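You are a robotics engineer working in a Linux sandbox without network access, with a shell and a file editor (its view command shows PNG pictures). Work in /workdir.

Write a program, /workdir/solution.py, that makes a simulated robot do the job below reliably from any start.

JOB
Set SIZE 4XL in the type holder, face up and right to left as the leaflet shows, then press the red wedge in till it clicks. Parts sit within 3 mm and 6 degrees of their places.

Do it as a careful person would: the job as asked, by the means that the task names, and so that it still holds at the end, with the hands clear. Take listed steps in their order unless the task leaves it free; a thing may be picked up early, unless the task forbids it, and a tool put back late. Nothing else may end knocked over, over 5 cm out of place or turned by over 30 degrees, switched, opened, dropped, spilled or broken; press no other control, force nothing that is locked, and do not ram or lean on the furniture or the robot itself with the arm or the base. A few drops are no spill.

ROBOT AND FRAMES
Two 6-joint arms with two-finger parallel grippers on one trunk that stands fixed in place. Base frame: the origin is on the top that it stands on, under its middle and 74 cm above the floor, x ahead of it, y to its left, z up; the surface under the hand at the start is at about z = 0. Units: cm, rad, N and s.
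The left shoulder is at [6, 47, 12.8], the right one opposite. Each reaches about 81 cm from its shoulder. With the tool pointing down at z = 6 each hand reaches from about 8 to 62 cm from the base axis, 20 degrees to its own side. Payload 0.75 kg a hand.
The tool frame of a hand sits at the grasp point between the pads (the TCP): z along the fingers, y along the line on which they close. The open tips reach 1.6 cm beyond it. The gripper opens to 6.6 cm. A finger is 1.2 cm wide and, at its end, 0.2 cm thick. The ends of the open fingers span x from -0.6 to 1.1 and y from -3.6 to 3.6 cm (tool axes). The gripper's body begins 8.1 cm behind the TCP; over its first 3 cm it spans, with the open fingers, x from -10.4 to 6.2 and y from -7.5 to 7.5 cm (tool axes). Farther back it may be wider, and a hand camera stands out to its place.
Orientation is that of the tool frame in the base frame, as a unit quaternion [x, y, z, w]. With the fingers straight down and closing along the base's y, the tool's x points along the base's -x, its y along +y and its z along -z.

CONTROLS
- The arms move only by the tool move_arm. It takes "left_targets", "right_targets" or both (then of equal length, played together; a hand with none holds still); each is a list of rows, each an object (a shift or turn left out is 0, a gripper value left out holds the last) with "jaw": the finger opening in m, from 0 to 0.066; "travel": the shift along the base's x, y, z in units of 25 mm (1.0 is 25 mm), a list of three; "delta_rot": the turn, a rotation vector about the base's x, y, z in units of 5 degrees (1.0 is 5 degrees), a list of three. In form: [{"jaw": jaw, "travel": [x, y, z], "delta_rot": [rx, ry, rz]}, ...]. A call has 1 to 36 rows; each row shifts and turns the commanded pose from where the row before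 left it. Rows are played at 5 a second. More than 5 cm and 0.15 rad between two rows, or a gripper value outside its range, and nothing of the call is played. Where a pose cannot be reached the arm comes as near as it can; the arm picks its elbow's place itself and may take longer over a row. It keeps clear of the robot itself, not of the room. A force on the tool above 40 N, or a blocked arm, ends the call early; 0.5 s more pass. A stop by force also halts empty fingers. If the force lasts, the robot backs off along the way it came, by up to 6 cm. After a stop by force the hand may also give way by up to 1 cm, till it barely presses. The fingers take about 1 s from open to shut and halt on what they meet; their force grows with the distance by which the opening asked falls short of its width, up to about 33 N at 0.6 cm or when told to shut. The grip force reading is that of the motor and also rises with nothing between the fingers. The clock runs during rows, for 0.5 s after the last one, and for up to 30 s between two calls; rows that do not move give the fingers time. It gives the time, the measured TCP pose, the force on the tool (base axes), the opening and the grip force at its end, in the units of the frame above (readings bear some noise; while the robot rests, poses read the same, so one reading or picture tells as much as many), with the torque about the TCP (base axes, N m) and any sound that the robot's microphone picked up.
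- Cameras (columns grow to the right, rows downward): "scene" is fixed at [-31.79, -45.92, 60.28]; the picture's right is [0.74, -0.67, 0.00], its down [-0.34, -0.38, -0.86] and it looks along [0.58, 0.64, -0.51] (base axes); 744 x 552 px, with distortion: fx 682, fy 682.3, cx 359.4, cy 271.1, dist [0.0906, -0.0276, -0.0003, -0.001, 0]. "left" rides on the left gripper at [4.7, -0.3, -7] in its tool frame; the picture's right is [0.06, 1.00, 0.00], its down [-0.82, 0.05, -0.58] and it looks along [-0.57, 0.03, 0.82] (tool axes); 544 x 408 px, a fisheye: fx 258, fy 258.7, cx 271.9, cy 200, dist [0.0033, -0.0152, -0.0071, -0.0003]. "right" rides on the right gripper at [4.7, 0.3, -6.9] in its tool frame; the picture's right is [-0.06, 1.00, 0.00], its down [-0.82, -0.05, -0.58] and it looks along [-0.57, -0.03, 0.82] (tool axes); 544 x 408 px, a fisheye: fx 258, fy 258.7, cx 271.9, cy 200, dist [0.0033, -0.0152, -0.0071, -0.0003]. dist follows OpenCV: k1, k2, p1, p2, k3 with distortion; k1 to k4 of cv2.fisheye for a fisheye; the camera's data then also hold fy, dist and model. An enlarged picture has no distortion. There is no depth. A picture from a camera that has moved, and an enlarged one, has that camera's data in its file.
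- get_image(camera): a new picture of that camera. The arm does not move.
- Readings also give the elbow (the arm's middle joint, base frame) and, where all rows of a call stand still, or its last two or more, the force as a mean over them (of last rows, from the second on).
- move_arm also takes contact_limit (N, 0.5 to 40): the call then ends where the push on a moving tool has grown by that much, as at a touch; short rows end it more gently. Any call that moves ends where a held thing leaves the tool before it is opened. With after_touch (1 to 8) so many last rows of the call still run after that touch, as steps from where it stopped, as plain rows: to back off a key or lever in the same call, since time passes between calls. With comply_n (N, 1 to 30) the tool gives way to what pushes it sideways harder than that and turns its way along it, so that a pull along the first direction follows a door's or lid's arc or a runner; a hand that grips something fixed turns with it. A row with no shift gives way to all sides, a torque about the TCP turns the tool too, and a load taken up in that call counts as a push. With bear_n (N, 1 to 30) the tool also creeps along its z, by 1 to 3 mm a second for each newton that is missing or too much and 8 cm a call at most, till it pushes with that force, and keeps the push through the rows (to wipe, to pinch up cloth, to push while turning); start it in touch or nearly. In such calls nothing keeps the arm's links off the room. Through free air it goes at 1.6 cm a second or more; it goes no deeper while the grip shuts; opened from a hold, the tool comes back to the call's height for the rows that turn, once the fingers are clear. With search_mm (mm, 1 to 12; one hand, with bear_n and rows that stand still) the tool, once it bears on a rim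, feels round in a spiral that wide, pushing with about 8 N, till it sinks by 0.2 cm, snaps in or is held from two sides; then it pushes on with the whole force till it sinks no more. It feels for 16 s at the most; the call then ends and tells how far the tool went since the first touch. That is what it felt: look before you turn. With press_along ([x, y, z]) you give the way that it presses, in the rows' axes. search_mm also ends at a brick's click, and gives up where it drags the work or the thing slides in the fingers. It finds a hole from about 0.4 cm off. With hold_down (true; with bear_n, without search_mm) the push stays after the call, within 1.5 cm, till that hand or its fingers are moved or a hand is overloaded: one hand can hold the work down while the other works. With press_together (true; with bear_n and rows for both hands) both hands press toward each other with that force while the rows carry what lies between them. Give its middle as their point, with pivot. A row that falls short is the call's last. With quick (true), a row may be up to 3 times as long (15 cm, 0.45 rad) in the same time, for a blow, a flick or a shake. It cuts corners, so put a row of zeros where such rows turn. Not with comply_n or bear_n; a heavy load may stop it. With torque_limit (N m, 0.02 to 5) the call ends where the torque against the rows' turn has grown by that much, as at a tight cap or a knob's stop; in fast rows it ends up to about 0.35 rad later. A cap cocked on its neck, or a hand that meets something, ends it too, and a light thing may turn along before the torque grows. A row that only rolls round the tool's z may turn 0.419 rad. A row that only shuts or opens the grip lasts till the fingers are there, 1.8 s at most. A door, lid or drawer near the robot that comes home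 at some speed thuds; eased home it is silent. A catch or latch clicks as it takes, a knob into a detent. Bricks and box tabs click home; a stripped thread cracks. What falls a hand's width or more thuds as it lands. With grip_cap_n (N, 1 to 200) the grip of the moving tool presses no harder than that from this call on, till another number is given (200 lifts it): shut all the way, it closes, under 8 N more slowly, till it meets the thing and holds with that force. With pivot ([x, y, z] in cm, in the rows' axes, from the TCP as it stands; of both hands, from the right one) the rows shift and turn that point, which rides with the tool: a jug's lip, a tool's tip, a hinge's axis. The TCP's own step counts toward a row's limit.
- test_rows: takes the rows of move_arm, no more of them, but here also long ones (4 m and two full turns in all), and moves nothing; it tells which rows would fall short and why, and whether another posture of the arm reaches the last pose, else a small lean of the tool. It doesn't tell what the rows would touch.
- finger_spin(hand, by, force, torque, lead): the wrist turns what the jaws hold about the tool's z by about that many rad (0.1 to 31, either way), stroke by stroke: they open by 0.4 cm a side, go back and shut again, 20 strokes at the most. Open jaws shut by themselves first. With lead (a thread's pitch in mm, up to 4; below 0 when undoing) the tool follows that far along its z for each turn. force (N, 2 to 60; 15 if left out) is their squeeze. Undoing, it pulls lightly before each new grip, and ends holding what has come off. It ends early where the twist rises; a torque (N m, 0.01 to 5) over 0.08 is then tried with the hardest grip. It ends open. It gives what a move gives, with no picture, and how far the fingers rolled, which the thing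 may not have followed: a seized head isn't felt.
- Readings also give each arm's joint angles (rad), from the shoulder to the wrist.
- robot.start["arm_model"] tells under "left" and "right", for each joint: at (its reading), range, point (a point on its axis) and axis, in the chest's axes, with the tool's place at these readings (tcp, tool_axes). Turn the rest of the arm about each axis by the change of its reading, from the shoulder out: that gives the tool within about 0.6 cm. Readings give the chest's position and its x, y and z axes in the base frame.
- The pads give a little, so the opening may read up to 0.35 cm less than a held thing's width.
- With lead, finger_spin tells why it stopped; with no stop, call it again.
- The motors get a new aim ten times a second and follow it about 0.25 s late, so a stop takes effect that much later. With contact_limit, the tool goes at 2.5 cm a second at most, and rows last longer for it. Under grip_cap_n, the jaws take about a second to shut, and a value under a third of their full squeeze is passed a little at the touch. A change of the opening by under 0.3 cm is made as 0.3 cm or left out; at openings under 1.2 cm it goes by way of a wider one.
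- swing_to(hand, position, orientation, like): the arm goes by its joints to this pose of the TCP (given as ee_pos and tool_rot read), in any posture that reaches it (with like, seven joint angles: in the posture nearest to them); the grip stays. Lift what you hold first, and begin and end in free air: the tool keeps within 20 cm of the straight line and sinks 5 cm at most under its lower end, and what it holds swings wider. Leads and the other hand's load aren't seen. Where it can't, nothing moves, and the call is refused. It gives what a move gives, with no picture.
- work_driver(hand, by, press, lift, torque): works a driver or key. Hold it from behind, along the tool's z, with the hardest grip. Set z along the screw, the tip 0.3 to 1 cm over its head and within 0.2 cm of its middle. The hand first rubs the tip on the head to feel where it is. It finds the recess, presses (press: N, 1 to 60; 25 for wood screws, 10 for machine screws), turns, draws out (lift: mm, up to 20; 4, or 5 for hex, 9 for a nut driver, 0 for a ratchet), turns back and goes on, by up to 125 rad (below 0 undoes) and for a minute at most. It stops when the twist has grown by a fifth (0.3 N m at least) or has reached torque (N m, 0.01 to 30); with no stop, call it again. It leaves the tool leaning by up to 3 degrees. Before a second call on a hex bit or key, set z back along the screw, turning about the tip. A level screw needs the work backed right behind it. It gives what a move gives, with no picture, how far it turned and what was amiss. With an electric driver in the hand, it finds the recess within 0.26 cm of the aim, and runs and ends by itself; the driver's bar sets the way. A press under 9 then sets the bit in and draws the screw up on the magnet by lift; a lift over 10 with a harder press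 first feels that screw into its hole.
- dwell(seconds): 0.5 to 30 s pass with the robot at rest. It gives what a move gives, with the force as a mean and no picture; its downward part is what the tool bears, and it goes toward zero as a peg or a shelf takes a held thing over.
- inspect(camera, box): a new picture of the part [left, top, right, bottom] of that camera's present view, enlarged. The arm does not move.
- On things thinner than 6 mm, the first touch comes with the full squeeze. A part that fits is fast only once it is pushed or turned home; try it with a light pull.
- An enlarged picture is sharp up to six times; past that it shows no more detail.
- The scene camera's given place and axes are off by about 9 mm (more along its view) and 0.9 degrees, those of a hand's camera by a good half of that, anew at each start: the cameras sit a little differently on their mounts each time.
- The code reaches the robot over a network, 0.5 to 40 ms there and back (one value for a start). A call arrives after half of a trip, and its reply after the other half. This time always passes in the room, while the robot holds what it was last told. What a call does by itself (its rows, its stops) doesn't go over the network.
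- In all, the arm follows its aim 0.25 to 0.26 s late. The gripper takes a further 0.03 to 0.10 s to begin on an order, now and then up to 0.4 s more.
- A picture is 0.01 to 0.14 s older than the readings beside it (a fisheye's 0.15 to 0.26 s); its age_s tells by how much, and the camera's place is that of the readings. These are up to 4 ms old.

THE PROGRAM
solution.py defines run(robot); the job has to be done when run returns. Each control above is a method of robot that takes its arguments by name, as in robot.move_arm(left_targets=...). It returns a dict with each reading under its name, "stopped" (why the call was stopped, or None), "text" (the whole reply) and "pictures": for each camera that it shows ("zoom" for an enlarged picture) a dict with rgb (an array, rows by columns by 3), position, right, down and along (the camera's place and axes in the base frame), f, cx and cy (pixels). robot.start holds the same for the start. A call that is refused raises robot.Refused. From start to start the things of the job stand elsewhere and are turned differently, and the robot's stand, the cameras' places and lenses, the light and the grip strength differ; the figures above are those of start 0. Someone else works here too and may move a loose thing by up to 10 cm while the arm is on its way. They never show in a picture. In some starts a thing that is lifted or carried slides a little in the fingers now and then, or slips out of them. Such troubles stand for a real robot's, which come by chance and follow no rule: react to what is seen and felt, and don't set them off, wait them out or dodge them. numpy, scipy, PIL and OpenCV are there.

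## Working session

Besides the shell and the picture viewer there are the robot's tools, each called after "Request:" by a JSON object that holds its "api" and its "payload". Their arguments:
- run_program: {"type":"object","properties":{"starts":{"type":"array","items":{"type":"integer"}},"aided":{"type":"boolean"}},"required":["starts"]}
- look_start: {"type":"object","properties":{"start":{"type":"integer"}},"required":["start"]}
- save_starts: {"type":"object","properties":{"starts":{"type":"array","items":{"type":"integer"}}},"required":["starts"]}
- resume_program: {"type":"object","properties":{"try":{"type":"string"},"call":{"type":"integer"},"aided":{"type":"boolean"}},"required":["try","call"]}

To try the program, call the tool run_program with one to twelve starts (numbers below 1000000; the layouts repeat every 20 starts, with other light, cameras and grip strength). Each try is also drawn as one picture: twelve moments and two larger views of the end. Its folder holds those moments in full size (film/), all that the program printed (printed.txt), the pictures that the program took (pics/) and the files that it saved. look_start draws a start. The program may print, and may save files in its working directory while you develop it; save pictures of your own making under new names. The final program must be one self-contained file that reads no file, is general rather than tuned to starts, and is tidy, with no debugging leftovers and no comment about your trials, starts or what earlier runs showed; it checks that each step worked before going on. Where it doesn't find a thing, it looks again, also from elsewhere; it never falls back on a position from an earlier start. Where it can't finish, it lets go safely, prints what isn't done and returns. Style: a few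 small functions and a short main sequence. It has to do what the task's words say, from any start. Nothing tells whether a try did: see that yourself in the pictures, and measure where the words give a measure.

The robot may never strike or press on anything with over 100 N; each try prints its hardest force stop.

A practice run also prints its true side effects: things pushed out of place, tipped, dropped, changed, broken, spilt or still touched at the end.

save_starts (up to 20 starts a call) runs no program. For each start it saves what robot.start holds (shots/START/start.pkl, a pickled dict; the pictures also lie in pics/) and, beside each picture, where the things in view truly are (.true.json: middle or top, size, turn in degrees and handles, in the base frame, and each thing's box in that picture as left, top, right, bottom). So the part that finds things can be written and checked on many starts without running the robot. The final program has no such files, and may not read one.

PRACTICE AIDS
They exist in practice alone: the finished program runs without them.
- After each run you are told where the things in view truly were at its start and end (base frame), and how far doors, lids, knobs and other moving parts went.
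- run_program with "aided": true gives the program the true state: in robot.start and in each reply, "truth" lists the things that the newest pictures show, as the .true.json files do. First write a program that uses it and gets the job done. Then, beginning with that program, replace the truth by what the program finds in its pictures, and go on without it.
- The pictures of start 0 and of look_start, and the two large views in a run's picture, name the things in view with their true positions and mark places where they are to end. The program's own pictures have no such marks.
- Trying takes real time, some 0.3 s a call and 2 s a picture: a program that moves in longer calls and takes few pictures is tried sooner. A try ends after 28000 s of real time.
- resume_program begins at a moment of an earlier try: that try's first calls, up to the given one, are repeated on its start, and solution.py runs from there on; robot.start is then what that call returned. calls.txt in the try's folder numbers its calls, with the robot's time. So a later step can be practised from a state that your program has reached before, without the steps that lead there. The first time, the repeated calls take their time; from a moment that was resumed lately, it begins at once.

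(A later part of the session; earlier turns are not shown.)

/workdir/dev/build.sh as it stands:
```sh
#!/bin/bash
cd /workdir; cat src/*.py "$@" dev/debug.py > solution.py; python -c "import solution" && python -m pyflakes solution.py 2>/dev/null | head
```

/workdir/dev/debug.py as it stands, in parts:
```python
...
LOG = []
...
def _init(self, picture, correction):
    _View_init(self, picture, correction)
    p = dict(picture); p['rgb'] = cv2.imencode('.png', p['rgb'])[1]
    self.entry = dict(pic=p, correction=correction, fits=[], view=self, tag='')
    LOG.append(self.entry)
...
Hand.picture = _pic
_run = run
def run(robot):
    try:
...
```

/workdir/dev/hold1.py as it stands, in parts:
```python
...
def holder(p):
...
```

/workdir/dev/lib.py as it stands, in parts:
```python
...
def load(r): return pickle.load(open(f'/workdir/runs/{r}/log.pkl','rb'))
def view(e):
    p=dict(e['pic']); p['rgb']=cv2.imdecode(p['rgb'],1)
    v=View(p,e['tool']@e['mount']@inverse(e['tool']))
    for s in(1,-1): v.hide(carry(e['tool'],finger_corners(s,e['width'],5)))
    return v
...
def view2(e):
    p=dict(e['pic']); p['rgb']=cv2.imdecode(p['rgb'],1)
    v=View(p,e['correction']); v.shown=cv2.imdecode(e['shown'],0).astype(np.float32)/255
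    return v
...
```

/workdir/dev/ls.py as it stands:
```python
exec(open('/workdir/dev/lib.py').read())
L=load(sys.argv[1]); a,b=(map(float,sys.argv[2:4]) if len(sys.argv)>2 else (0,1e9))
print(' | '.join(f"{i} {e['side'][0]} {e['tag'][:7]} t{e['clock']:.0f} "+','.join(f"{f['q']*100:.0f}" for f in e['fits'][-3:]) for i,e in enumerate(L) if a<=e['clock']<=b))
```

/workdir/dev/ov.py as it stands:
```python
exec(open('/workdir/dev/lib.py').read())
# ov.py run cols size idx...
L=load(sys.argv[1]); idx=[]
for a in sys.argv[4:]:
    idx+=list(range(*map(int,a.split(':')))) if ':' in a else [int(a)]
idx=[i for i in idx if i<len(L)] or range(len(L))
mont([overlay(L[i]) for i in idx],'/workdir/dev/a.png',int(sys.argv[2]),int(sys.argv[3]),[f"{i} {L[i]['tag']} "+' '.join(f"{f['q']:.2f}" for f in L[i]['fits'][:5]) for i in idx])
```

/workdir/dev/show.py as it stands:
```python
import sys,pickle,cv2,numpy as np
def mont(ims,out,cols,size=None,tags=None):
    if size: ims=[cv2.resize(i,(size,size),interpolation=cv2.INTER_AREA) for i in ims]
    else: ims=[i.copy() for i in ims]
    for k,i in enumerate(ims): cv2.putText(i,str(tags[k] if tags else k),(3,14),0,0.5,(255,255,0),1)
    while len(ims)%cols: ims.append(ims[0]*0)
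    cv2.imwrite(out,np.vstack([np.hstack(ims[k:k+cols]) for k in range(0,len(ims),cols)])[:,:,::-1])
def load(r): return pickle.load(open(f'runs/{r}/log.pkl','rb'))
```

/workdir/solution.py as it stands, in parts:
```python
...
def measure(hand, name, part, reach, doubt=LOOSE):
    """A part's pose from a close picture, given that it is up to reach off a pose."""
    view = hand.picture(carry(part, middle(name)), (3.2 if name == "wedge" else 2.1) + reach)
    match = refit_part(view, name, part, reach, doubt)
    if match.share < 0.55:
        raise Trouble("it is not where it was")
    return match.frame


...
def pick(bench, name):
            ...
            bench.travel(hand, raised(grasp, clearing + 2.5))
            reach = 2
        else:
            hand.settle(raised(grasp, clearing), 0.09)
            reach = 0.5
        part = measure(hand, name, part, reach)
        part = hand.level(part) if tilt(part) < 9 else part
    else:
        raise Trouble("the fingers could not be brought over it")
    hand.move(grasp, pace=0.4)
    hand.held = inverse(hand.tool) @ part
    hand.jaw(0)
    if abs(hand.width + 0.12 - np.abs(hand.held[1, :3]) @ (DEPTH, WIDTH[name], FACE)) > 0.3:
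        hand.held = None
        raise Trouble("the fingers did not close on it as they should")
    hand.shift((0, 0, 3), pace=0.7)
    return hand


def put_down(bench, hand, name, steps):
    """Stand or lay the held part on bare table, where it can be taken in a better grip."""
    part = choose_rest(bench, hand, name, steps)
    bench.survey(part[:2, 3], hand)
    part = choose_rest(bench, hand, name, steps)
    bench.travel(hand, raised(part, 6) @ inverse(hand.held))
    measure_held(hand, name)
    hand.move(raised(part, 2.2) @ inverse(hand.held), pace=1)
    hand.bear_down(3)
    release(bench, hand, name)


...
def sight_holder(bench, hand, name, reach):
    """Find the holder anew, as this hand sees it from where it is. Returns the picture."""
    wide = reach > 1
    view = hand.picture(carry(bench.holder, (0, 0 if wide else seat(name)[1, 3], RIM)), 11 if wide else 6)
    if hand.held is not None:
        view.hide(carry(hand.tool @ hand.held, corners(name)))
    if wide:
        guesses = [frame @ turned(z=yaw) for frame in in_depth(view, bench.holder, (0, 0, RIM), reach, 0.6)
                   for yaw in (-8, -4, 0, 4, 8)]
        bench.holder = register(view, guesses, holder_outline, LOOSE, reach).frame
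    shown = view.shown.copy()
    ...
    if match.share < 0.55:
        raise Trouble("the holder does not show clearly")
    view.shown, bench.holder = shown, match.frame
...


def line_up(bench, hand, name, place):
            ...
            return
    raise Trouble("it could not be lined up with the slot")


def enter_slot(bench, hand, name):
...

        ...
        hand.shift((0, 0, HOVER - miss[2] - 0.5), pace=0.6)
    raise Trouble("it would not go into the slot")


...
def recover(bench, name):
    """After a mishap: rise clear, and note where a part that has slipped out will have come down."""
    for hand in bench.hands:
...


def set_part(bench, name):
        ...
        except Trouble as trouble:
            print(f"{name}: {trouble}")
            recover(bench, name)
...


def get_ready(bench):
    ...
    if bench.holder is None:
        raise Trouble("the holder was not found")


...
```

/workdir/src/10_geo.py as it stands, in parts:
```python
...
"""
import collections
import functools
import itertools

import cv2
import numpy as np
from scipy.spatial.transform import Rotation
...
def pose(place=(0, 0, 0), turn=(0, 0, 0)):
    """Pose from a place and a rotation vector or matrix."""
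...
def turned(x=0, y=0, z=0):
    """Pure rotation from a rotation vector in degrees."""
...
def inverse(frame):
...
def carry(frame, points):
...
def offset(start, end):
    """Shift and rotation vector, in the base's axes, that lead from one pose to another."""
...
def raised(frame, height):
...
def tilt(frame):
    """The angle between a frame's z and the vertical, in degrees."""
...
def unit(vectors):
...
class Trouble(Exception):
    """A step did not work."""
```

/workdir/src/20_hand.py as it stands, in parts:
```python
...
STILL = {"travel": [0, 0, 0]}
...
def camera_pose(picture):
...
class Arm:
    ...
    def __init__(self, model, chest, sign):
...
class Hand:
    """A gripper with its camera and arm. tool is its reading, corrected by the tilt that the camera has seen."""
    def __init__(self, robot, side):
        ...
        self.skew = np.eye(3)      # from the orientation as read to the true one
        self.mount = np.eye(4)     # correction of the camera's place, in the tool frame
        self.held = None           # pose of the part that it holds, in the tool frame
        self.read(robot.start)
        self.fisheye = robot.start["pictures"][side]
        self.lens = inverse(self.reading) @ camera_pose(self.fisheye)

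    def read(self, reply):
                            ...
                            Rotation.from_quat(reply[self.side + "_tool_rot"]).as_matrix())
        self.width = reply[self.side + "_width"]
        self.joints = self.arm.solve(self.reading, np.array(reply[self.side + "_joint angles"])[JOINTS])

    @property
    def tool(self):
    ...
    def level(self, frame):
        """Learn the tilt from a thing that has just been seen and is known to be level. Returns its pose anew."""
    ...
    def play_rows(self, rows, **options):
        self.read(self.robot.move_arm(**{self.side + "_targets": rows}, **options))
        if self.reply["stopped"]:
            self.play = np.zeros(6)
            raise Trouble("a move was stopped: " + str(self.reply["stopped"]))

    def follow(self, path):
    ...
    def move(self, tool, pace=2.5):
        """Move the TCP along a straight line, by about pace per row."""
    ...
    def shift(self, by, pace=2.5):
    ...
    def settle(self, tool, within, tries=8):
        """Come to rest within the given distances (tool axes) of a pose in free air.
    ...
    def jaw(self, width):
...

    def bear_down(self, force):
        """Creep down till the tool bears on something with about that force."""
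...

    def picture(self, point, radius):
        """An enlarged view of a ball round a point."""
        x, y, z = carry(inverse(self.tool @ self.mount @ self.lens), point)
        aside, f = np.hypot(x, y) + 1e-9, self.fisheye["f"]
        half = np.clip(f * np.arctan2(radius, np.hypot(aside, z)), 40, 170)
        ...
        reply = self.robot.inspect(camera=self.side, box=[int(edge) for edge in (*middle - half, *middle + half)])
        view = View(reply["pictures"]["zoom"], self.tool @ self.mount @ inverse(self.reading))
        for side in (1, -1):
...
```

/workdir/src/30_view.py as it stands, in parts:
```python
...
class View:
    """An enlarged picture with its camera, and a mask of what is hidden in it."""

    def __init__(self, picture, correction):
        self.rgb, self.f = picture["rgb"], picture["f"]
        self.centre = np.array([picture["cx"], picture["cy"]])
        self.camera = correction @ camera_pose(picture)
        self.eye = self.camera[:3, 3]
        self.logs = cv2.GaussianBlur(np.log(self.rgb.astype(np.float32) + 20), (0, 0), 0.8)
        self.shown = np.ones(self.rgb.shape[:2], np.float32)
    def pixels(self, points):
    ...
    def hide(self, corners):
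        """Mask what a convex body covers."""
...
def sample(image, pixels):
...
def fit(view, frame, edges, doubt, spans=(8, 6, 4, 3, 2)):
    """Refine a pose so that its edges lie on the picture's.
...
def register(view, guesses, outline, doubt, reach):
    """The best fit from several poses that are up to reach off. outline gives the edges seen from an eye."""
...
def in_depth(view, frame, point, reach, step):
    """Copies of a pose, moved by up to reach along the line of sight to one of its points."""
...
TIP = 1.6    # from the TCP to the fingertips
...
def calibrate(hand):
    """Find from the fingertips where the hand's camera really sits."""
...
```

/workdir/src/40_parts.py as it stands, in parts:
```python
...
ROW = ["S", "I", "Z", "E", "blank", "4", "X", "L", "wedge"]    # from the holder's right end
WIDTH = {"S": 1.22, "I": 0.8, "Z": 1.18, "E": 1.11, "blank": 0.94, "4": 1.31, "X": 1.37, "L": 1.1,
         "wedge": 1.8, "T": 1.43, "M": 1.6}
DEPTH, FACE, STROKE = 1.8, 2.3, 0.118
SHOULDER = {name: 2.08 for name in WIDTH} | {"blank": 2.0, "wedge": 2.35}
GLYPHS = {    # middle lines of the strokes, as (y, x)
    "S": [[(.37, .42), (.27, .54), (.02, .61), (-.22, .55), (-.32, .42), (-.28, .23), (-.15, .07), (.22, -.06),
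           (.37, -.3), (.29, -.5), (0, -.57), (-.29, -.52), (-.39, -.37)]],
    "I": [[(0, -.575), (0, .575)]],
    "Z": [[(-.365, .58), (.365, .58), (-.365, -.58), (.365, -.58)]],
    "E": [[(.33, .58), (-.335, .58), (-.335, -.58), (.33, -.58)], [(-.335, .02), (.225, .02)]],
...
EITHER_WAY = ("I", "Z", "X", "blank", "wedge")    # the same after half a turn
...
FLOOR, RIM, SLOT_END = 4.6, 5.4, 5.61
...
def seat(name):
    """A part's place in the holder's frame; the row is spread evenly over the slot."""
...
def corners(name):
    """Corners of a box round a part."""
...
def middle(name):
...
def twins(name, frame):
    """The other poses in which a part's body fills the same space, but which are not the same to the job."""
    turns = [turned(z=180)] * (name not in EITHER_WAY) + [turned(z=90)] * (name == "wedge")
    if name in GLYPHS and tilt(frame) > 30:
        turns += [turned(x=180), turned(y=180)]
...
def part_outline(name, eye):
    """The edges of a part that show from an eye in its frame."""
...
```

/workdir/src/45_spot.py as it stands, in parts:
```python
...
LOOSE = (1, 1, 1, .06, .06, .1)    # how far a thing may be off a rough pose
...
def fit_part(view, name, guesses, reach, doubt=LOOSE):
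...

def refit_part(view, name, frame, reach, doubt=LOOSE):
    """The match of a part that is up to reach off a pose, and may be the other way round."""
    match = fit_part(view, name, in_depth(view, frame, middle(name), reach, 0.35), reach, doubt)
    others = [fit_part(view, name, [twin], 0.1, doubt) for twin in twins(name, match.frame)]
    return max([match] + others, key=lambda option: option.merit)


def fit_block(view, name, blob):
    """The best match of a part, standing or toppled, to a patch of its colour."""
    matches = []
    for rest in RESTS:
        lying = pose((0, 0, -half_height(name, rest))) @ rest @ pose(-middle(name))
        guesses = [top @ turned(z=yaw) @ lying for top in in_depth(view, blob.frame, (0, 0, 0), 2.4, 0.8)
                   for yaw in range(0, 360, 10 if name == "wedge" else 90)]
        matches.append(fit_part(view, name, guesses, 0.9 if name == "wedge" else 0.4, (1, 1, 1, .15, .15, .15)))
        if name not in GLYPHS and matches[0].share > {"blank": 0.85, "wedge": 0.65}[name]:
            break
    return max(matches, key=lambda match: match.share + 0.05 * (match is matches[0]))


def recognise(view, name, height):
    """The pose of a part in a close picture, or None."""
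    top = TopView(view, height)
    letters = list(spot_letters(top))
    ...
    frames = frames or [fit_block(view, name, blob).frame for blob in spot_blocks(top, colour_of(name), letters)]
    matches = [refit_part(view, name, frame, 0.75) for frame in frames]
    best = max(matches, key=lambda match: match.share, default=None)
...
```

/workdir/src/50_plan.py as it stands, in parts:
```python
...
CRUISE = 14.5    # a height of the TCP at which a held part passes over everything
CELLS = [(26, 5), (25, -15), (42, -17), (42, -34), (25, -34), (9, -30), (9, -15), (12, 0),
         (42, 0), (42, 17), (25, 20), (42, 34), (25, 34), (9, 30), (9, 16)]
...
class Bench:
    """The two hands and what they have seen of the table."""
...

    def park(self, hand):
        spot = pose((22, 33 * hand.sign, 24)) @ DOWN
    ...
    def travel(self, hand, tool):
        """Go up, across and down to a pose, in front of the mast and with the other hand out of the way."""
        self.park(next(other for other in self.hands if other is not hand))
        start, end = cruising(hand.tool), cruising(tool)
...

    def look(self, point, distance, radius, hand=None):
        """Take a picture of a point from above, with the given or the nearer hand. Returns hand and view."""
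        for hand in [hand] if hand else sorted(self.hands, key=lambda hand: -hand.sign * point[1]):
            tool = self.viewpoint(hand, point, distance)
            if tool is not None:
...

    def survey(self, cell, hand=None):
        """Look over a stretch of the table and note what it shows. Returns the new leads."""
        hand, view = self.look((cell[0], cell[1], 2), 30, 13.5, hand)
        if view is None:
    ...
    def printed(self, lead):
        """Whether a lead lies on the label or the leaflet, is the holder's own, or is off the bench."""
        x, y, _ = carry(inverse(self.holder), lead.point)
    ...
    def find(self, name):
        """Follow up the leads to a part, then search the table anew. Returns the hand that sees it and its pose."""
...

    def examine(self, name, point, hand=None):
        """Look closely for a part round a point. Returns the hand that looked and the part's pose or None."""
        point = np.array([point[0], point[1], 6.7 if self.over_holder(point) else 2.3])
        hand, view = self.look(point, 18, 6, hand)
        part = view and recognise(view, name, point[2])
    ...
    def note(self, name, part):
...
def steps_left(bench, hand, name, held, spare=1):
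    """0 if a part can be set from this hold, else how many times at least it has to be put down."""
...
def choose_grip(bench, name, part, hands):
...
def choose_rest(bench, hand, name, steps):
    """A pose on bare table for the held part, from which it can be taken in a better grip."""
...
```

```bash
cd /workdir && export OMP_NUM_THREADS=1
python dev/ls.py 018_start0 1100 1200; python dev/ls.py 018_start0 1840 1910;  cat > /tmp/a.py <<'E'
exec(open('/workdir/dev/lib.py').read())
L=load('018_start0')
idx=[i for i,e in enumerate(L) if e['clock']>1110 and e['tag'] in('look','measure')]
idx=idx[:6]+idx[-6:]
ims=[]
for i in idx:
    v=view2(L[i]); f=L[i]['fits'][-1]['frame']; c=v.pixels(carry(f,(0,0,2))); r=3*v.f/np.linalg.norm(carry(f,(0,0,2))-v.eye)
    M=np.array([[200/r,0,200-c[0]*200/r],[0,200/r,200-c[1]*200/r]])
    ims.append((255*(cv2.warpAffine(v.rgb,M,(400,400),flags=cv2.INTER_CUBIC)/255)**.75).astype(np.uint8))
mont(ims,'/workdir/dev/a.png',4,400,[str(i) for i in idx])
E
python /tmp/a.py
```

```text
196 l measure t1105 72,88 | 197 l measure t1119 90,83 | 198 l measure t1121 77,86 | 199 l measure t1128 85,94 | 200 l measure t1135 79,79 | 201 l measure t1140 69,70 | 202 l measure t1145 75,72 | 203 l sight_h t1151 90,93 | 204 l sight_h t1153 84 | 205 l sight_h t1156 83 | 206 l measure t1156 69,75 | 207 l sight_h t1164 77 | 208 l measure t1164 73,71 | 209 l sight_h t1171 95 | 210 l measure t1171 73,70 | 211 l sight_h t1177 94 | 212 l measure t1177 75,68 | 213 l sight_h t1183 96 | 214 l measure t1183 79,69 | 215 l measure t1187 83,67
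303 l measure t1842 79,88 | 304 l look t1848 92,92,72 | 305 l measure t1855 87,85 | 306 l measure t1864 75,75 | 307 l measure t1866 73,73 | 308 l measure t1872 72,69 | 309 l sight_h t1877 73,70 | 310 l sight_h t1880 74 | 311 l sight_h t1882 68 | 312 l measure t1882 68,68 | 313 l sight_h t1884 80 | 314 l measure t1884 68,68
```

View /workdir/dev/a.png

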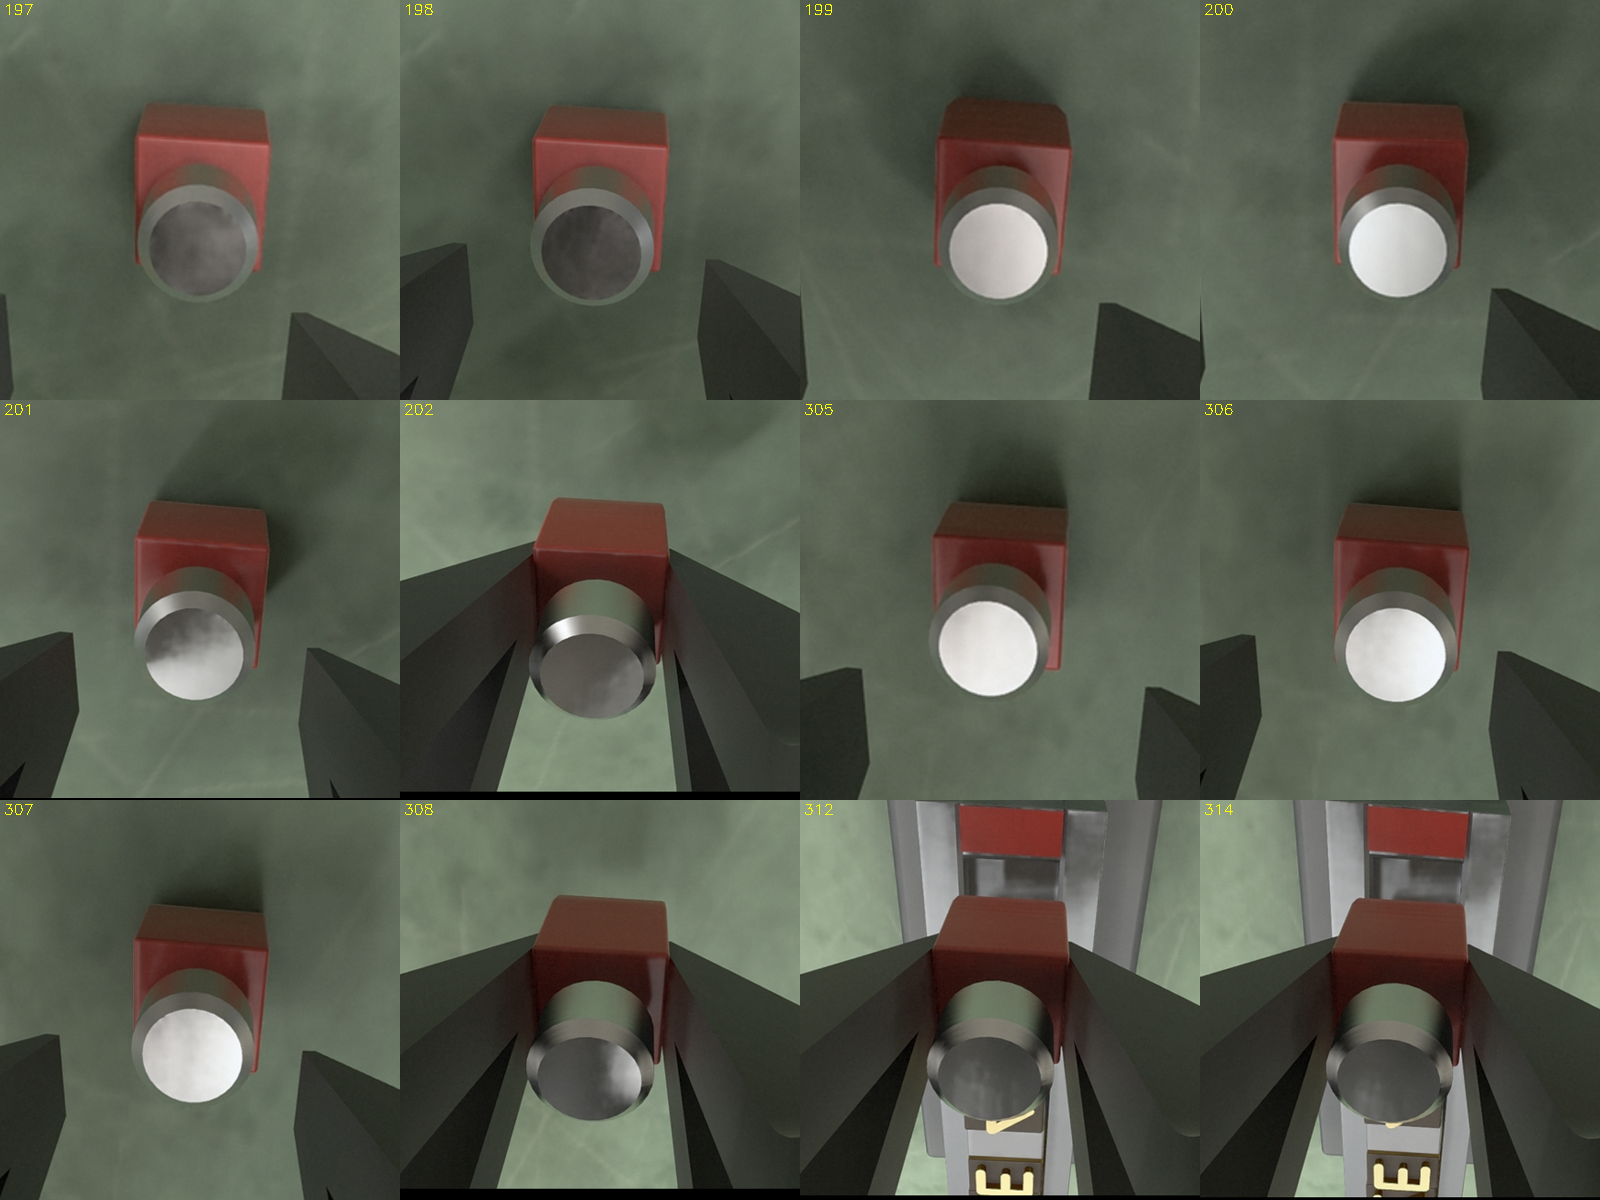

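```bash
cd /workdir && export OMP_NUM_THREADS=1; cat > /tmp/a.py <<'E'
exec(open('/workdir/dev/lib.py').read())
def narrowing(view, wedge):
    x, y, _ = carry(inverse(wedge), view.eye)
    face = wedge @ turned(z=90 * round(np.degrees(np.arctan2(y, x)) / 90))
    z, y = np.mgrid[-100:240, -125:125] / 100
    red = sample(view.logs[..., 0] - view.logs[..., 1], view.pixels(carry(face, np.dstack([0 * y + .9, y, z]))))
    widths = (red > np.median(red[200:260, 75:175]) / 2).sum(axis=1) / 100
    foot = np.argmax(widths > 1)
    return face, foot, widths[foot+np.array([5,10,15,20,30,45,60,80,100])], red
L=load('018_start0')
ims=[];lab=[]
for i,e in enumerate(L):
    if e['clock']>1100 and e['tag']=='measure' and i>194 and (i<204 or i%5==0):
        v=view2(e); m=max(e['fits'],key=lambda f:f['q'])
        face,foot,w,red=narrowing(v,m['frame'])
        eye=carry(inverse(face),v.eye)
        print(i,'yaw',round(np.degrees(np.arctan2(face[1,0],face[0,0]))),eye.round(1),foot,w,round(w[-2]-w[2],2))
E
python /tmp/a.py
```

```text
196 yaw -133 [ 4.8 -0.3 15.2] 103 [1.51 1.55 1.57 1.6  1.65 1.72 1.76 1.78 1.78] 0.21
197 yaw -43 [ 4.4 -0.1 15.5] 165 [1.6  1.69 1.72 1.74 1.76 1.77 1.78 1.79 1.8 ] 0.07
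198 yaw -43 [ 3.7 -0.5 13.2] 143 [1.7  1.76 1.78 1.77 1.79 1.8  1.8  1.81 1.81] 0.03
199 yaw 45 [ 4.5  0.2 16. ] 104 [1.44 1.5  1.55 1.58 1.64 1.7  1.74 1.76 1.77] 0.21
200 yaw 138 [ 4.7 -0.2 15.7] 154 [1.62 1.72 1.75 1.76 1.78 1.79 1.8  1.8  1.8 ] 0.05
201 yaw 136 [ 3.7 -0.2 12.9] 119 [1.72 1.75 1.77 1.79 1.79 1.8  1.8  1.8  1.8 ] 0.03
202 yaw 137 [ 4.1 -0.4  9.7] 140 [1.72 1.75 1.76 1.77 1.79 1.79 1.79 1.79 1.8 ] 0.03
210 yaw -52 [ 4.1 -0.3  9.7] 135 [1.69 1.72 1.75 1.77 1.78 1.79 1.8  1.8  1.81] 0.05
215 yaw -55 [ 4.1 -0.4  9.7] 136 [1.73 1.79 1.84 1.89 1.97 2.06 2.15 2.15 2.15] 0.31
225 yaw 178 [ 4.1 -0.4  9.7] 137 [2.11 2.13 2.14 2.16 2.16 2.14 2.13 2.11 2.1 ] -0.03
240 yaw 179 [ 4.1 -0.4  9.7] 136 [1.7  1.73 1.75 1.76 1.78 1.78 1.78 1.78 1.78] 0.03
245 yaw -90 [ 3.5 -0.4 13.1] 140 [1.73 1.76 1.78 1.78 1.78 1.78 1.8  1.8  1.8 ] 0.02
255 yaw -90 [ 4.7  0.2 15.4] 139 [1.56 1.69 1.73 1.76 1.77 1.78 1.78 1.8  1.8 ] 0.07
260 yaw 91 [ 4.3 -0.8 15.7] 117 [1.56 1.68 1.72 1.74 1.75 1.77 1.77 1.78 1.78] 0.06
265 yaw -180 [ 4.4 -0.5 15.4] 101 [1.5  1.54 1.58 1.6  1.65 1.71 1.75 1.77 1.77] 0.19
270 yaw -88 [ 4.5 -0.2 15.8] 164 [1.6  1.72 1.74 1.75 1.77 1.78 1.78 1.79 1.79] 0.05
275 yaw -90 [ 4.3  0.  15.5] 131 [1.69 1.74 1.75 1.76 1.78 1.78 1.8  1.8  1.8 ] 0.05
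280 yaw -90 [ 4.3  0.  15.5] 134 [1.71 1.74 1.76 1.76 1.78 1.78 1.79 1.79 1.79] 0.03
285 yaw -90 [ 4.6  0.1 15.6] 165 [1.7  1.73 1.74 1.76 1.76 1.78 1.78 1.79 1.8 ] 0.05
290 yaw 180 [ 4.4 -0.3 15.5] 102 [1.51 1.55 1.57 1.6  1.64 1.7  1.75 1.77 1.77] 0.2
300 yaw 89 [ 4.8 -0.2 15.6] 120 [1.35 1.68 1.74 1.75 1.77 1.78 1.78 1.78 1.79] 0.04
305 yaw 92 [ 4.5 -1.2 15.1] 167 [1.62 1.69 1.71 1.73 1.74 1.75 1.76 1.77 1.77] 0.06
```

```bash
cd /workdir && export OMP_NUM_THREADS=1; python dev/ls.py 018_start0 630 1100 | tr '|' '\n' | grep measure | tr '\n' '|'; python dev/ov.py 018_start0 4 400 79 83 91 110 117 120 142 155
```

```text
115 l measure t631 98,82 | 116 l measure t636 92,74 | 117 l measure t640 89,72 | 121 l measure t662 88,57 | 123 l measure t672 83,56 | 125 l measure t676 92,67 | 127 l measure t679 89,65 | 129 l measure t683 85,61 | 130 l measure t688 95,64 | 134 l measure t698 84,65 | 136 l measure t706 93,66 | 139 l measure t725 74 | 140 l measure t727 83 | 141 l measure t732 79 | 145 l measure t754 74 | 148 r measure t786 99,64 | 149 r measure t792 99,54 | 150 r measure t797 99,53 | 154 r measure t820 90,57 | 156 r measure t830 88,59 | 158 r measure t847 84,56 | 161 l measure t874 99 | 162 l measure t881 96 | 163 l measure t886 83 | 167 l measure t905 86 | 169 l measure t913 88 | 171 l measure t923 87 | 175 r measure t954 87,61 | 176 r measure t959 77,60 | 177 r measure t964 89,56 | 179 r measure t986 91,60 | 182 l measure t1032 94,67 | 183 l measure t1038 93,68 | 184 l measure t1040 96,60 | 185 l measure t1051 88,68 | 186 l measure t1056 92,60 | 190 l measure t1076 97,53 | 192 l measure t1078 95,53 | 195 l measure t1098 80,87|
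```

View /workdir/dev/a.png

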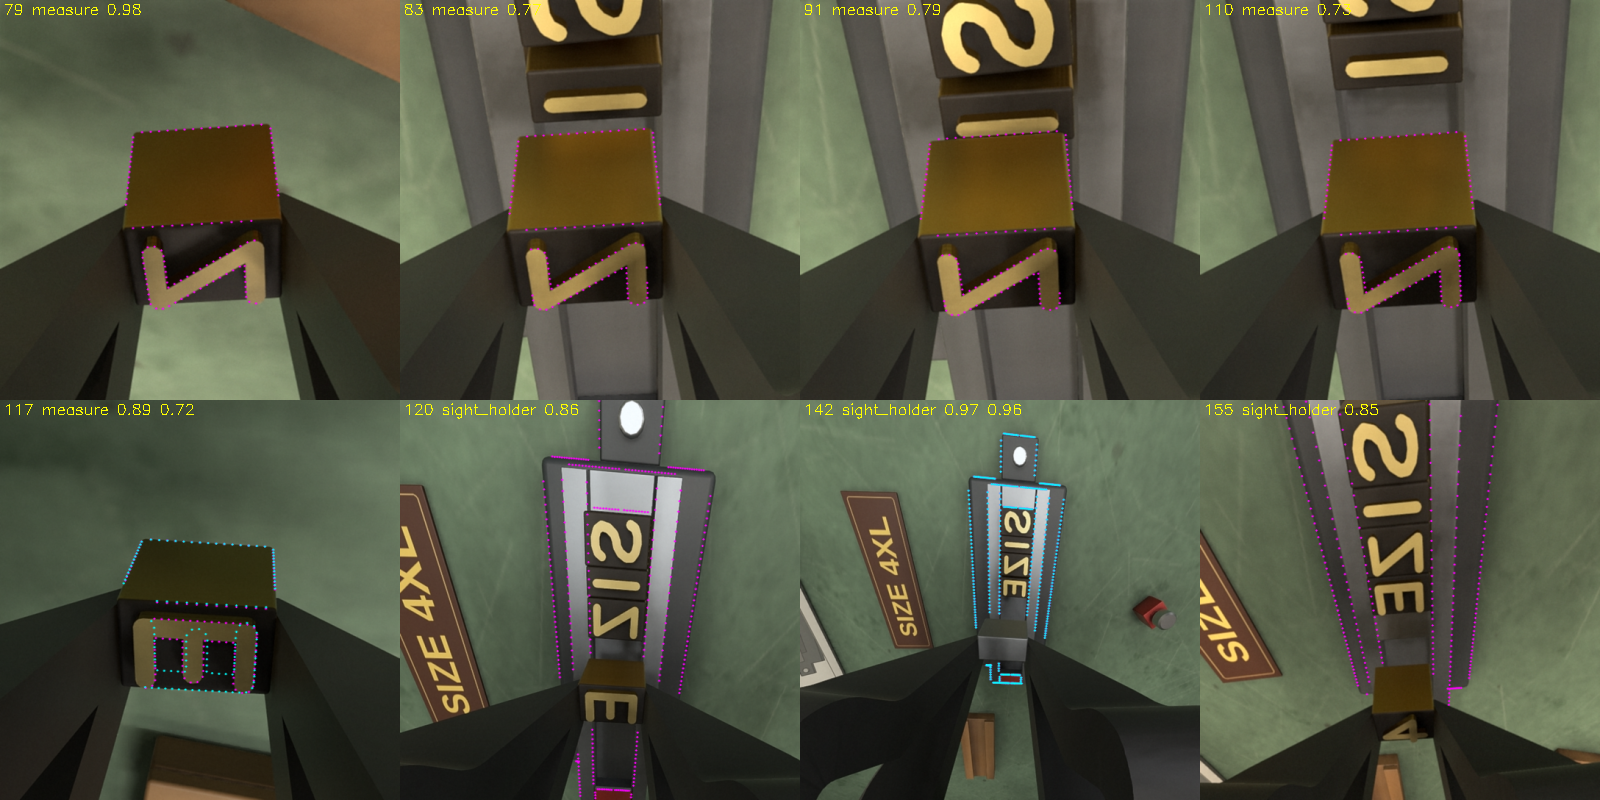

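```bash
cd /workdir && cp -r src /tmp/src_018 && python - <<'E'
import re
p='src/20_hand.py'; s=open(p).read()
s=s.replace('''        self.held = None           # pose of the part that it holds, in the tool frame
''','''        self.held = None           # pose of the part that it holds, in the tool frame
        self.clicked = False
''')
s=s.replace('''        self.width = reply[self.side + "_width"]
''','''        self.width = reply[self.side + "_width"]
        self.clicked |= bool(re.search("heard:.*(snap|click)", reply.get("text", "")))
''')
s=s.replace('''        if self.reply["stopped"]:
            self.play = np.zeros(6)
            raise Trouble("a move was stopped: " + str(self.reply["stopped"]))
''','''        if self.reply["stopped"] or options:
            self.play = np.zeros(6)
        if self.reply["stopped"] and "search_mm" not in options:
            raise Trouble(self.reply["stopped"])
''')
a=s.index('    def bear_down'); b=s.index('    def picture')
s=s[:a]+'''    def bear(self, force, direction=(0, 0, -1)):
        """Creep along a direction till the tool bears on something with about that force."""
        for _ in range(6):
            before = self.reading[:3, 3]
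            self.play_rows([STILL] * 13, bear_n=force, press_along=list(direction))
            if (self.reading[:3, 3] - before) @ direction < 0.1:
                return

    def feel_for_hole(self):
        self.play_rows([STILL] * 10, bear_n=5, press_along=[0, 0, -1], search_mm=4)

'''+s[b:]
s=s.replace('''        x, y, z = carry(inverse(self.tool @ self.mount @ self.lens), point)
''','''        camera = self.tool @ self.mount @ self.lens
        x, y, z = carry(inverse(camera), point)
''')
s=s.replace('''View(reply["pictures"]["zoom"], self.tool @ self.mount @ inverse(self.reading))''','''View(reply["pictures"]["zoom"], camera)''')
open(p,'w').write(s)

p='src/10_geo.py'; s=open(p).read()
s=s.replace('import collections\nimport functools\nimport itertools\n','import collections\nimport contextlib\nimport functools\nimport itertools\nimport re\n')
open(p,'w').write(s)

p='src/30_view.py'; s=open(p).read()
s=s.replace('def __init__(self, picture, correction):','def __init__(self, picture, camera):')
s=s.replace('''        self.camera = correction @ camera_pose(picture)
        self.eye = self.camera[:3, 3]
''','''        self.camera, self.eye = camera, camera[:3, 3]
''')
open(p,'w').write(s)

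p='src/40_parts.py'; s=open(p).read()
s=s.replace('''    """The other poses in which a part's body fills the same space, but which are not the same to the job."""
    turns = [turned(z=180)] * (name not in EITHER_WAY) + [turned(z=90)] * (name == "wedge")
''','''    """The other poses in which a part's body fills the same space, but which are not the same to the job."""
    turns = [turned(z=180)] * (name not in EITHER_WAY)
''')
open(p,'w').write(s)

p='src/45_spot.py'; s=open(p).read()
a=s.index('def refit_part'); b=s.index('def fit_block')
s=s[:a]+'''def refit_part(view, name, frame, reach, doubt=LOOSE):
    """The match of a part that is up to reach off a pose."""
    return fit_part(view, name, in_depth(view, frame, middle(name), reach, 0.35), reach, doubt)


def best_twin(view, name, frame):
    """The match of a part that may be the other way round."""
    return max((fit_part(view, name, [twin], 0.1) for twin in [frame] + twins(name, frame)), key=lambda match: match.merit)


def orient_wedge(view, wedge):
    """The standing wedge's pose, with its taper along y. The view must face one of its sides."""
    x, y, _ = carry(inverse(wedge), view.eye)
    wedge = wedge @ turned(z=90 * round(np.degrees(np.arctan2(y, x)) / 90))
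    z, y = np.mgrid[-100:240, -125:125] / 100
    side = carry(wedge, np.dstack([np.full_like(y, DEPTH / 2), y, z]))
    red = sample(view.logs[..., 0] - view.logs[..., 1], view.pixels(side))
    widths = (red > np.median(red[200:260, 75:175]) / 2).sum(axis=1) / 100
    foot = min(np.argmax(widths > 1), 250)
    return wedge if widths[foot + 80] - widths[foot + 15] > 0.13 else wedge @ turned(z=90)


'''+s[b:]
s=s.replace('''    matches = [refit_part(view, name, frame, 0.75) for frame in frames]''','''    matches = [best_twin(view, name, refit_part(view, name, frame, 0.75).frame) for frame in frames]''')
s+='''

def spot_set_part(view, holder, name):
    """A part's pose in the holder's frame if it stands in the slot, at its seat or a little short of it."""
    def outline(eye):
        edges = part_outline(name, eye)
        return edges[edges[:, 0, 2] > (SHOULDER[name] + 0.01 if name in GLYPHS else SHOULDER[name] - 0.01)]

    guesses = [holder @ pose((0, short, 0)) @ seat(name) for short in (0, 0.3, 0.6)]
    match = register(view, guesses, outline, (.2, .3, .15, .02, .02, .05), 0.2)
    place = inverse(holder) @ match.frame
    miss = offset(seat(name), place) - (0, 0.2, 0, 0, 0, 0)
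    print(f' {name} {match.share:.2f}', offset(seat(name), place)[:3], end='')  # DEBUG
    return place if match.share > 0.65 and (np.abs(miss) < (.25, .55, .35, .1, .1, .15)).all() else None
'''
open(p,'w').write(s)

p='src/50_plan.py'; s=open(p).read()
s=s.replace('''    def look(self, point, distance, radius, hand=None):
        """Take a picture of a point from above, with the given or the nearer hand. Returns hand and view."""
        for hand in [hand] if hand else sorted(self.hands, key=lambda hand: -hand.sign * point[1]):
''','''    def look(self, point, distance, radius, hands=None):
        """Take a picture of a point from above, with the first or the nearer hand that can. Returns hand and view."""
        for hand in hands or sorted(self.hands, key=lambda hand: -hand.sign * point[1]):
''')
s=s.replace('def survey(self, cell, hand=None):','def survey(self, cell, hands=None):').replace('30, 13.5, hand)','30, 13.5, hands)')
s=s.replace('def examine(self, name, point, hand=None):','def examine(self, name, point, hands=None):').replace('self.look(point, 18, 6, hand)','self.look(point, 18, 6, hands)')
s=s.replace('''        self.park(next(other for other in self.hands if other is not hand))''','''        self.park(self.other(hand))''')
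s=s.replace('''    def park(self, hand):''','''    def other(self, hand):
        return self.hands[hand is self.hands[0]]

    def park(self, hand):''')
s=s.replace('''lies on the label or the leaflet, is the holder's own, or is off the bench''','''lies on the label or the leaflet, or is off the bench''')
open(p,'w').write(s)

p='dev/debug.py'; s=open(p).read()
s=s.replace('correction','camera')
s=s.replace("_run = run\n","""_play_rows = Hand.play_rows
def _pr(self, rows, **o):
    global NOW
    try: _play_rows(self, rows, **o)
    finally: NOW = self.reply['clock']
Hand.play_rows = _pr
NOW = 0
_print = print
def print(*a, **k):
    _print(*a, **k)
    if k.get('end') is None and a and not str(a[0]).startswith(' '): _print(f'      @{NOW:.0f} pic {len(LOG)}')
_run = run
""")
s=s.replace("cv2.imencode('.png', p['rgb'])[1]","cv2.imencode('.jpg', p['rgb'], [1, 97, cv2.IMWRITE_JPEG_SAMPLING_FACTOR, cv2.IMWRITE_JPEG_SAMPLING_FACTOR_444])[1]")
open(p,'w').write(s)

p='dev/lib.py'; s=open(p).read()
s=s.replace("v=View(p,e['tool']@e['mount']@inverse(e['tool']))","v=View(p,e['tool']@e['mount']@inverse(e['tool'])@camera_pose(p))")
s=s.replace("v=View(p,e['correction']);","v=View(p,e['camera'] if 'camera' in e else e['correction']@camera_pose(p));")
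open(p,'w').write(s)
E
cat > src/60_work.py <<'E'


# ---------------------------------------------------------------- taking and putting down

OPEN = 2.7


def close_up(hand, name, part, reach):
    return hand.picture(carry(part, middle(name)), (3.2 if name == "wedge" else 2.1) + reach)


def measure(hand, name, part, reach):
    """A part's pose from a close picture, given that it is up to reach off a pose. Returns the picture too."""
    view = close_up(hand, name, part, reach)
    match = refit_part(view, name, part, reach)
    if match.share < 0.55:
        raise Trouble("it is not where it was")
    return match.frame, view


def squared(held):
    """A part's pose in the tool frame, as the closed pads leave it: centred and flat between them."""
    pinched = np.argmax(np.abs(held[1, :3]))
    axis = held[:3, pinched] * np.sign(held[1, pinched])
    held = pose(held[:3, 3], pose(turn=np.cross(axis, (0, 1, 0)))[:3, :3] @ held[:3, :3])
    return pose((0, -carry(held, (0, 0, 1))[1], 0)) @ held


def measure_held(hand, name):
    """Find how the part sits in the fingers; it may have slid or swivelled between the pads."""
    held = squared(hand.held)
    view = close_up(hand, name, hand.tool @ held, 0.5)
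    doubt = np.r_[.3, .3, .3, 0.015 + 0.06 * np.abs(held[1, :3])]
    match = refit_part(view, name, hand.tool @ held, 0.4, doubt)
    if match.share < 0.66:
        guesses = [guess for angle in range(-45, 46, 9)
                   for guess in in_depth(view, hand.tool @ turned(y=angle) @ held, middle(name), 1.1, 0.35)]
        match = max(match, fit_part(view, name, guesses, 1.3, doubt), key=lambda match: match.merit)
    if match.share < 0.5:
        raise Trouble("it does not show in the fingers")
    hand.held = inverse(hand.tool) @ match.frame


def approach(bench, hand, name, part):
    """Bring the open fingers to rest just over a part. Returns its pose and the grip."""
    near, oriented = False, False
    for _ in range(8):
        grip = choose_grip(bench, name, part, [hand])
        grasp = part @ inverse(grip.held)
        over = raised(grasp, carry(part, corners(name))[:, 2].max() + 0.9 - carry(grasp, (0, 0, TIP))[2])
        miss = offset(hand.tool, over)
        if near and (np.abs(miss) < (.2, .2, .35, .05, .05, .05)).all():
            return part, grip
        near = oriented and np.linalg.norm(miss / (5, 5, 5, .3, .3, .3)) < 1
        if near:
            hand.settle(over, 0.14)
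        else:
            bench.travel(hand, raised(over, 2))
        part, view = measure(hand, name, part, 0.5 if near else 2)
        part = hand.level(part) if tilt(part) < 9 else part
        if not oriented:
            view = close_up(hand, name, part, 0)
            part = orient_wedge(view, part) if name == "wedge" and tilt(part) < 9 else best_twin(view, name, part).frame
            oriented = True
    raise Trouble("the fingers could not be brought over it")


def pick(bench, name):
    """Find a part and take it. Returns the hand that holds it."""
    hand, part = bench.find(name)
    taker = choose_grip(bench, name, part, bench.hands).hand
    if taker is not hand:
        hand, part = bench.examine(name, part[:3, 3], [taker])
        if part is None:
            raise Trouble("it is not where it was")
    hand.jaw(OPEN)
    part, grip = approach(bench, hand, name, part)
    hand.move(part @ inverse(grip.held), pace=0.4)
    part, _ = measure(hand, name, part, 0.4)
    miss = offset(hand.tool, part @ inverse(grip.held))
    print('  grasp miss', miss[:3], end='')  # DEBUG
    if abs(miss[2]) > 0.2:
        hand.shift((0, 0, miss[2]), pace=0.2)
    hand.held = inverse(hand.tool) @ part
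    hand.jaw(0)
    if abs(hand.width + 0.12 - np.abs(squared(hand.held)[1, :3]) @ (DEPTH, WIDTH[name], FACE)) > 0.3:
        hand.held = None
        raise Trouble("the fingers did not close on it as they should")
    hand.shift((0, 0, 3), pace=0.7)
    return hand


def release(bench, hand, name):
    bench.note(name, hand.tool @ hand.held)
    hand.held = None
    hand.jaw(hand.width + 1.5)
    hand.shift((0, 0, 3.5), pace=0.6)


def put_down(bench, hand, name, steps):
    """Stand or lay the held part on bare table, where it can be taken in a better grip."""
    bench.survey(choose_rest(bench, hand, name, steps)[:2, 3], [hand])
    part = choose_rest(bench, hand, name, steps)
    bench.travel(hand, raised(part, 6) @ inverse(hand.held))
    with contextlib.suppress(Trouble):
        measure_held(hand, name)
    hand.move(raised(part, 2.2) @ inverse(hand.held), pace=1)
    hand.bear(3)
    release(bench, hand, name)


# ---------------------------------------------------------------- setting the row

HOVER = 2.7    # a height over the seat that is clear of the row


def sight_holder(bench, hand, view, reach):
    """Find the holder anew, as a hand sees it from where it is."""
    if hand.held is not None:
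        view.hide(carry(hand.tool @ hand.held, corners(ROW[len(bench.row)])))
    if reach > 1:
        guesses = [frame @ turned(z=yaw) for frame in in_depth(view, bench.holder, (0, 0, RIM), reach, 0.6)
                   for yaw in (-8, -4, 0, 4, 8)]
        bench.holder = register(view, guesses, holder_outline, LOOSE, reach).frame
    shown = view.shown.copy()
    for name, place in zip(ROW, bench.row):
        view.hide(carry(bench.holder @ place, corners(name)))
    match = register(view, in_depth(view, bench.holder, (0, 0, RIM), 0.3, 0.3), holder_outline,
                     LOOSE if reach > 1 else (.5, .15, .3, .01, .015, .05), 0.3)
    view.shown = shown
    if match.share < 0.55:
        raise Trouble("the holder does not show clearly")
    bench.holder = match.frame


def held_miss(bench, hand, place):
    """How far the held part is past a pose in the holder's frame."""
    return offset(place, inverse(bench.holder) @ hand.tool @ hand.held)


def line_up(bench, hand, name, place):
    """Bring the held part to rest at a pose in the holder's frame; only across the slot is that a close fit."""
    for attempt in range(6):
        if attempt:
            hand.settle(bench.holder @ place @ inverse(hand.held), (.2, .07, .25))
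        else:
            hand.move(bench.holder @ raised(place, 0.5) @ inverse(hand.held), pace=1)
        sight_holder(bench, hand, hand.picture(carry(bench.holder, (0, place[1, 3], RIM)), 6), 0.3)
        measure_held(hand, name)
        miss = held_miss(bench, hand, place)
        if attempt and (np.abs(miss) < np.array([.1, .25, .35, .05, .03, .035]) * (1 + attempt // 3)).all():
            return
    raise Trouble("it could not be lined up with the slot")


def seat_by_touch(bench, hand, name):
    """Slide the held part up to the row and set it on the slot's floor. Returns whether it got there."""
    for searched in (False, True):
        if searched:
            hand.feel_for_hole()
        hand.bear(3, -unit(bench.holder[:3, 1] * (1, 1, 0)))
        hand.bear(12 if name == "wedge" else 4)
        miss = held_miss(bench, hand, seat(name))
        print('  seated', miss[:3], end='')  # DEBUG
        if hand.clicked or miss[2] < (0.45 if searched else 0.33):
            return True
    return False


def insert(bench, hand, name):
    """Lower the held part into the slot, well short of its neighbour, and seat it."""
    bench.travel(hand, bench.holder @ raised(seat(name), 7) @ inverse(hand.held))
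    sight_holder(bench, hand, hand.picture(carry(bench.holder, (0, 0, RIM)), 11), 3)
    bench.holder = hand.level(bench.holder)
    short = max([0] + [place[1, 3] - seat(other)[1, 3] for other, place in zip(ROW, bench.row)][-1:])
    entry = pose((0, short + (0.65 if name == "wedge" else 0.9), 0)) @ seat(name)
    low = raised(entry, 1 if name == "wedge" else 0.25)    # the wedge comes down over the slot's end
    hand.clicked = False
    for _ in range(3):
        line_up(bench, hand, name, raised(entry, HOVER))
        hand.move(bench.holder @ low @ inverse(hand.held), pace=0.25)
        print('  low', held_miss(bench, hand, low)[:3], end='')  # DEBUG
        if held_miss(bench, hand, entry)[2] < 1.5 and seat_by_touch(bench, hand, name):
            return
        hand.shift((0, 0, HOVER - held_miss(bench, hand, entry)[2]), pace=0.6)
    raise Trouble("it would not go into the slot")


def press_home(hand):
    for force in (16, 21, 26):
        if not hand.clicked:
            hand.bear(force)
    if not hand.clicked:
        raise Trouble("it did not click")


def check_row(bench, hand, count):
    """Look at the holder from above and note how many of the row's parts stand in it as they should."""
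    hand, view = bench.look(carry(bench.holder, (0, 0, FLOOR + FACE)), 17, 9.5, [hand, bench.other(hand)])
    if view is None:
        raise Trouble("the holder cannot be looked at")
    sight_holder(bench, hand, view, 3)
    places = (spot_set_part(view, bench.holder, name) for name in ROW[:count])
    print('')  # DEBUG
    bench.row = list(itertools.takewhile(lambda place: place is not None, places))
    print('')  # DEBUG


def set_part(bench, name):
    """Bring a part to its seat, or to a place on the table where no single grip leads there."""
    hand = next((hand for hand in bench.hands if hand.held is not None), None) or pick(bench, name)
    measure_held(hand, name)
    steps = steps_left(bench, hand, name, hand.held, spare=0.4)
    print('\n' + name, hand.side, 'steps', steps, 'tip', carry(inverse(hand.held), (0, 0, TIP)), 'z', inverse(hand.held)[:3, 2], 'cam', hand.held[0, 1].round())  # DEBUG
    if steps:
        put_down(bench, hand, name, steps)
        return
    insert(bench, hand, name)
    if name == "wedge":
        press_home(hand)
    release(bench, hand, name)
    check_row(bench, hand, len(bench.row) + 1)


def recover(bench, name):
    """After a mishap: rise clear, and note where a part that has slipped out will have come down."""
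    for hand in bench.hands:
        with contextlib.suppress(Trouble):
            if hand.held is not None:
                hand.jaw(0)
                if hand.width < 0.4:
                    bench.note(name, hand.tool @ hand.held)
                    hand.held = None
            if hand.held is None:
                hand.jaw(max(hand.width, OPEN))
            hand.shift((0, 0, np.clip(CRUISE - hand.tool[2, 3], 0, 4)), pace=0.7)


def get_ready(bench):
    for hand in bench.hands:
        bench.park(hand)
    for hand in bench.hands:
        for _ in range(4):
            if calibrate(hand) > 0.8:
                break
            hand.shift((-3, 2 * hand.sign, 0))
        hand.jaw(6.6)
    for cell in CELLS:
        bench.survey(cell)
    if bench.holder is None:
        raise Trouble("the holder was not found")


def run(robot):
    bench = Bench(robot)
    get_ready(bench)
    tries = collections.Counter()
    while len(bench.row) < len(ROW) and tries[len(bench.row)] < 8:
        name = ROW[len(bench.row)]
        tries[len(bench.row)] += 1
        try:
            set_part(bench, name)
        except Trouble as trouble:
            print(f"{name}: {trouble}")
            recover(bench, name)
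    for hand in bench.hands:
        bench.park(hand)
E
sed -i 's/self.row = {}       # the parts that are set, with their poses in the holder.s frame/self.row = []    # the poses of the parts that are set, in the holder'"'"'s frame/' src/50_plan.py; grep -n "self.row" src/50_plan.py; dev/build.sh
```

```text
28:        self.row = []    # the poses of the parts that are set, in the holder's frame
```

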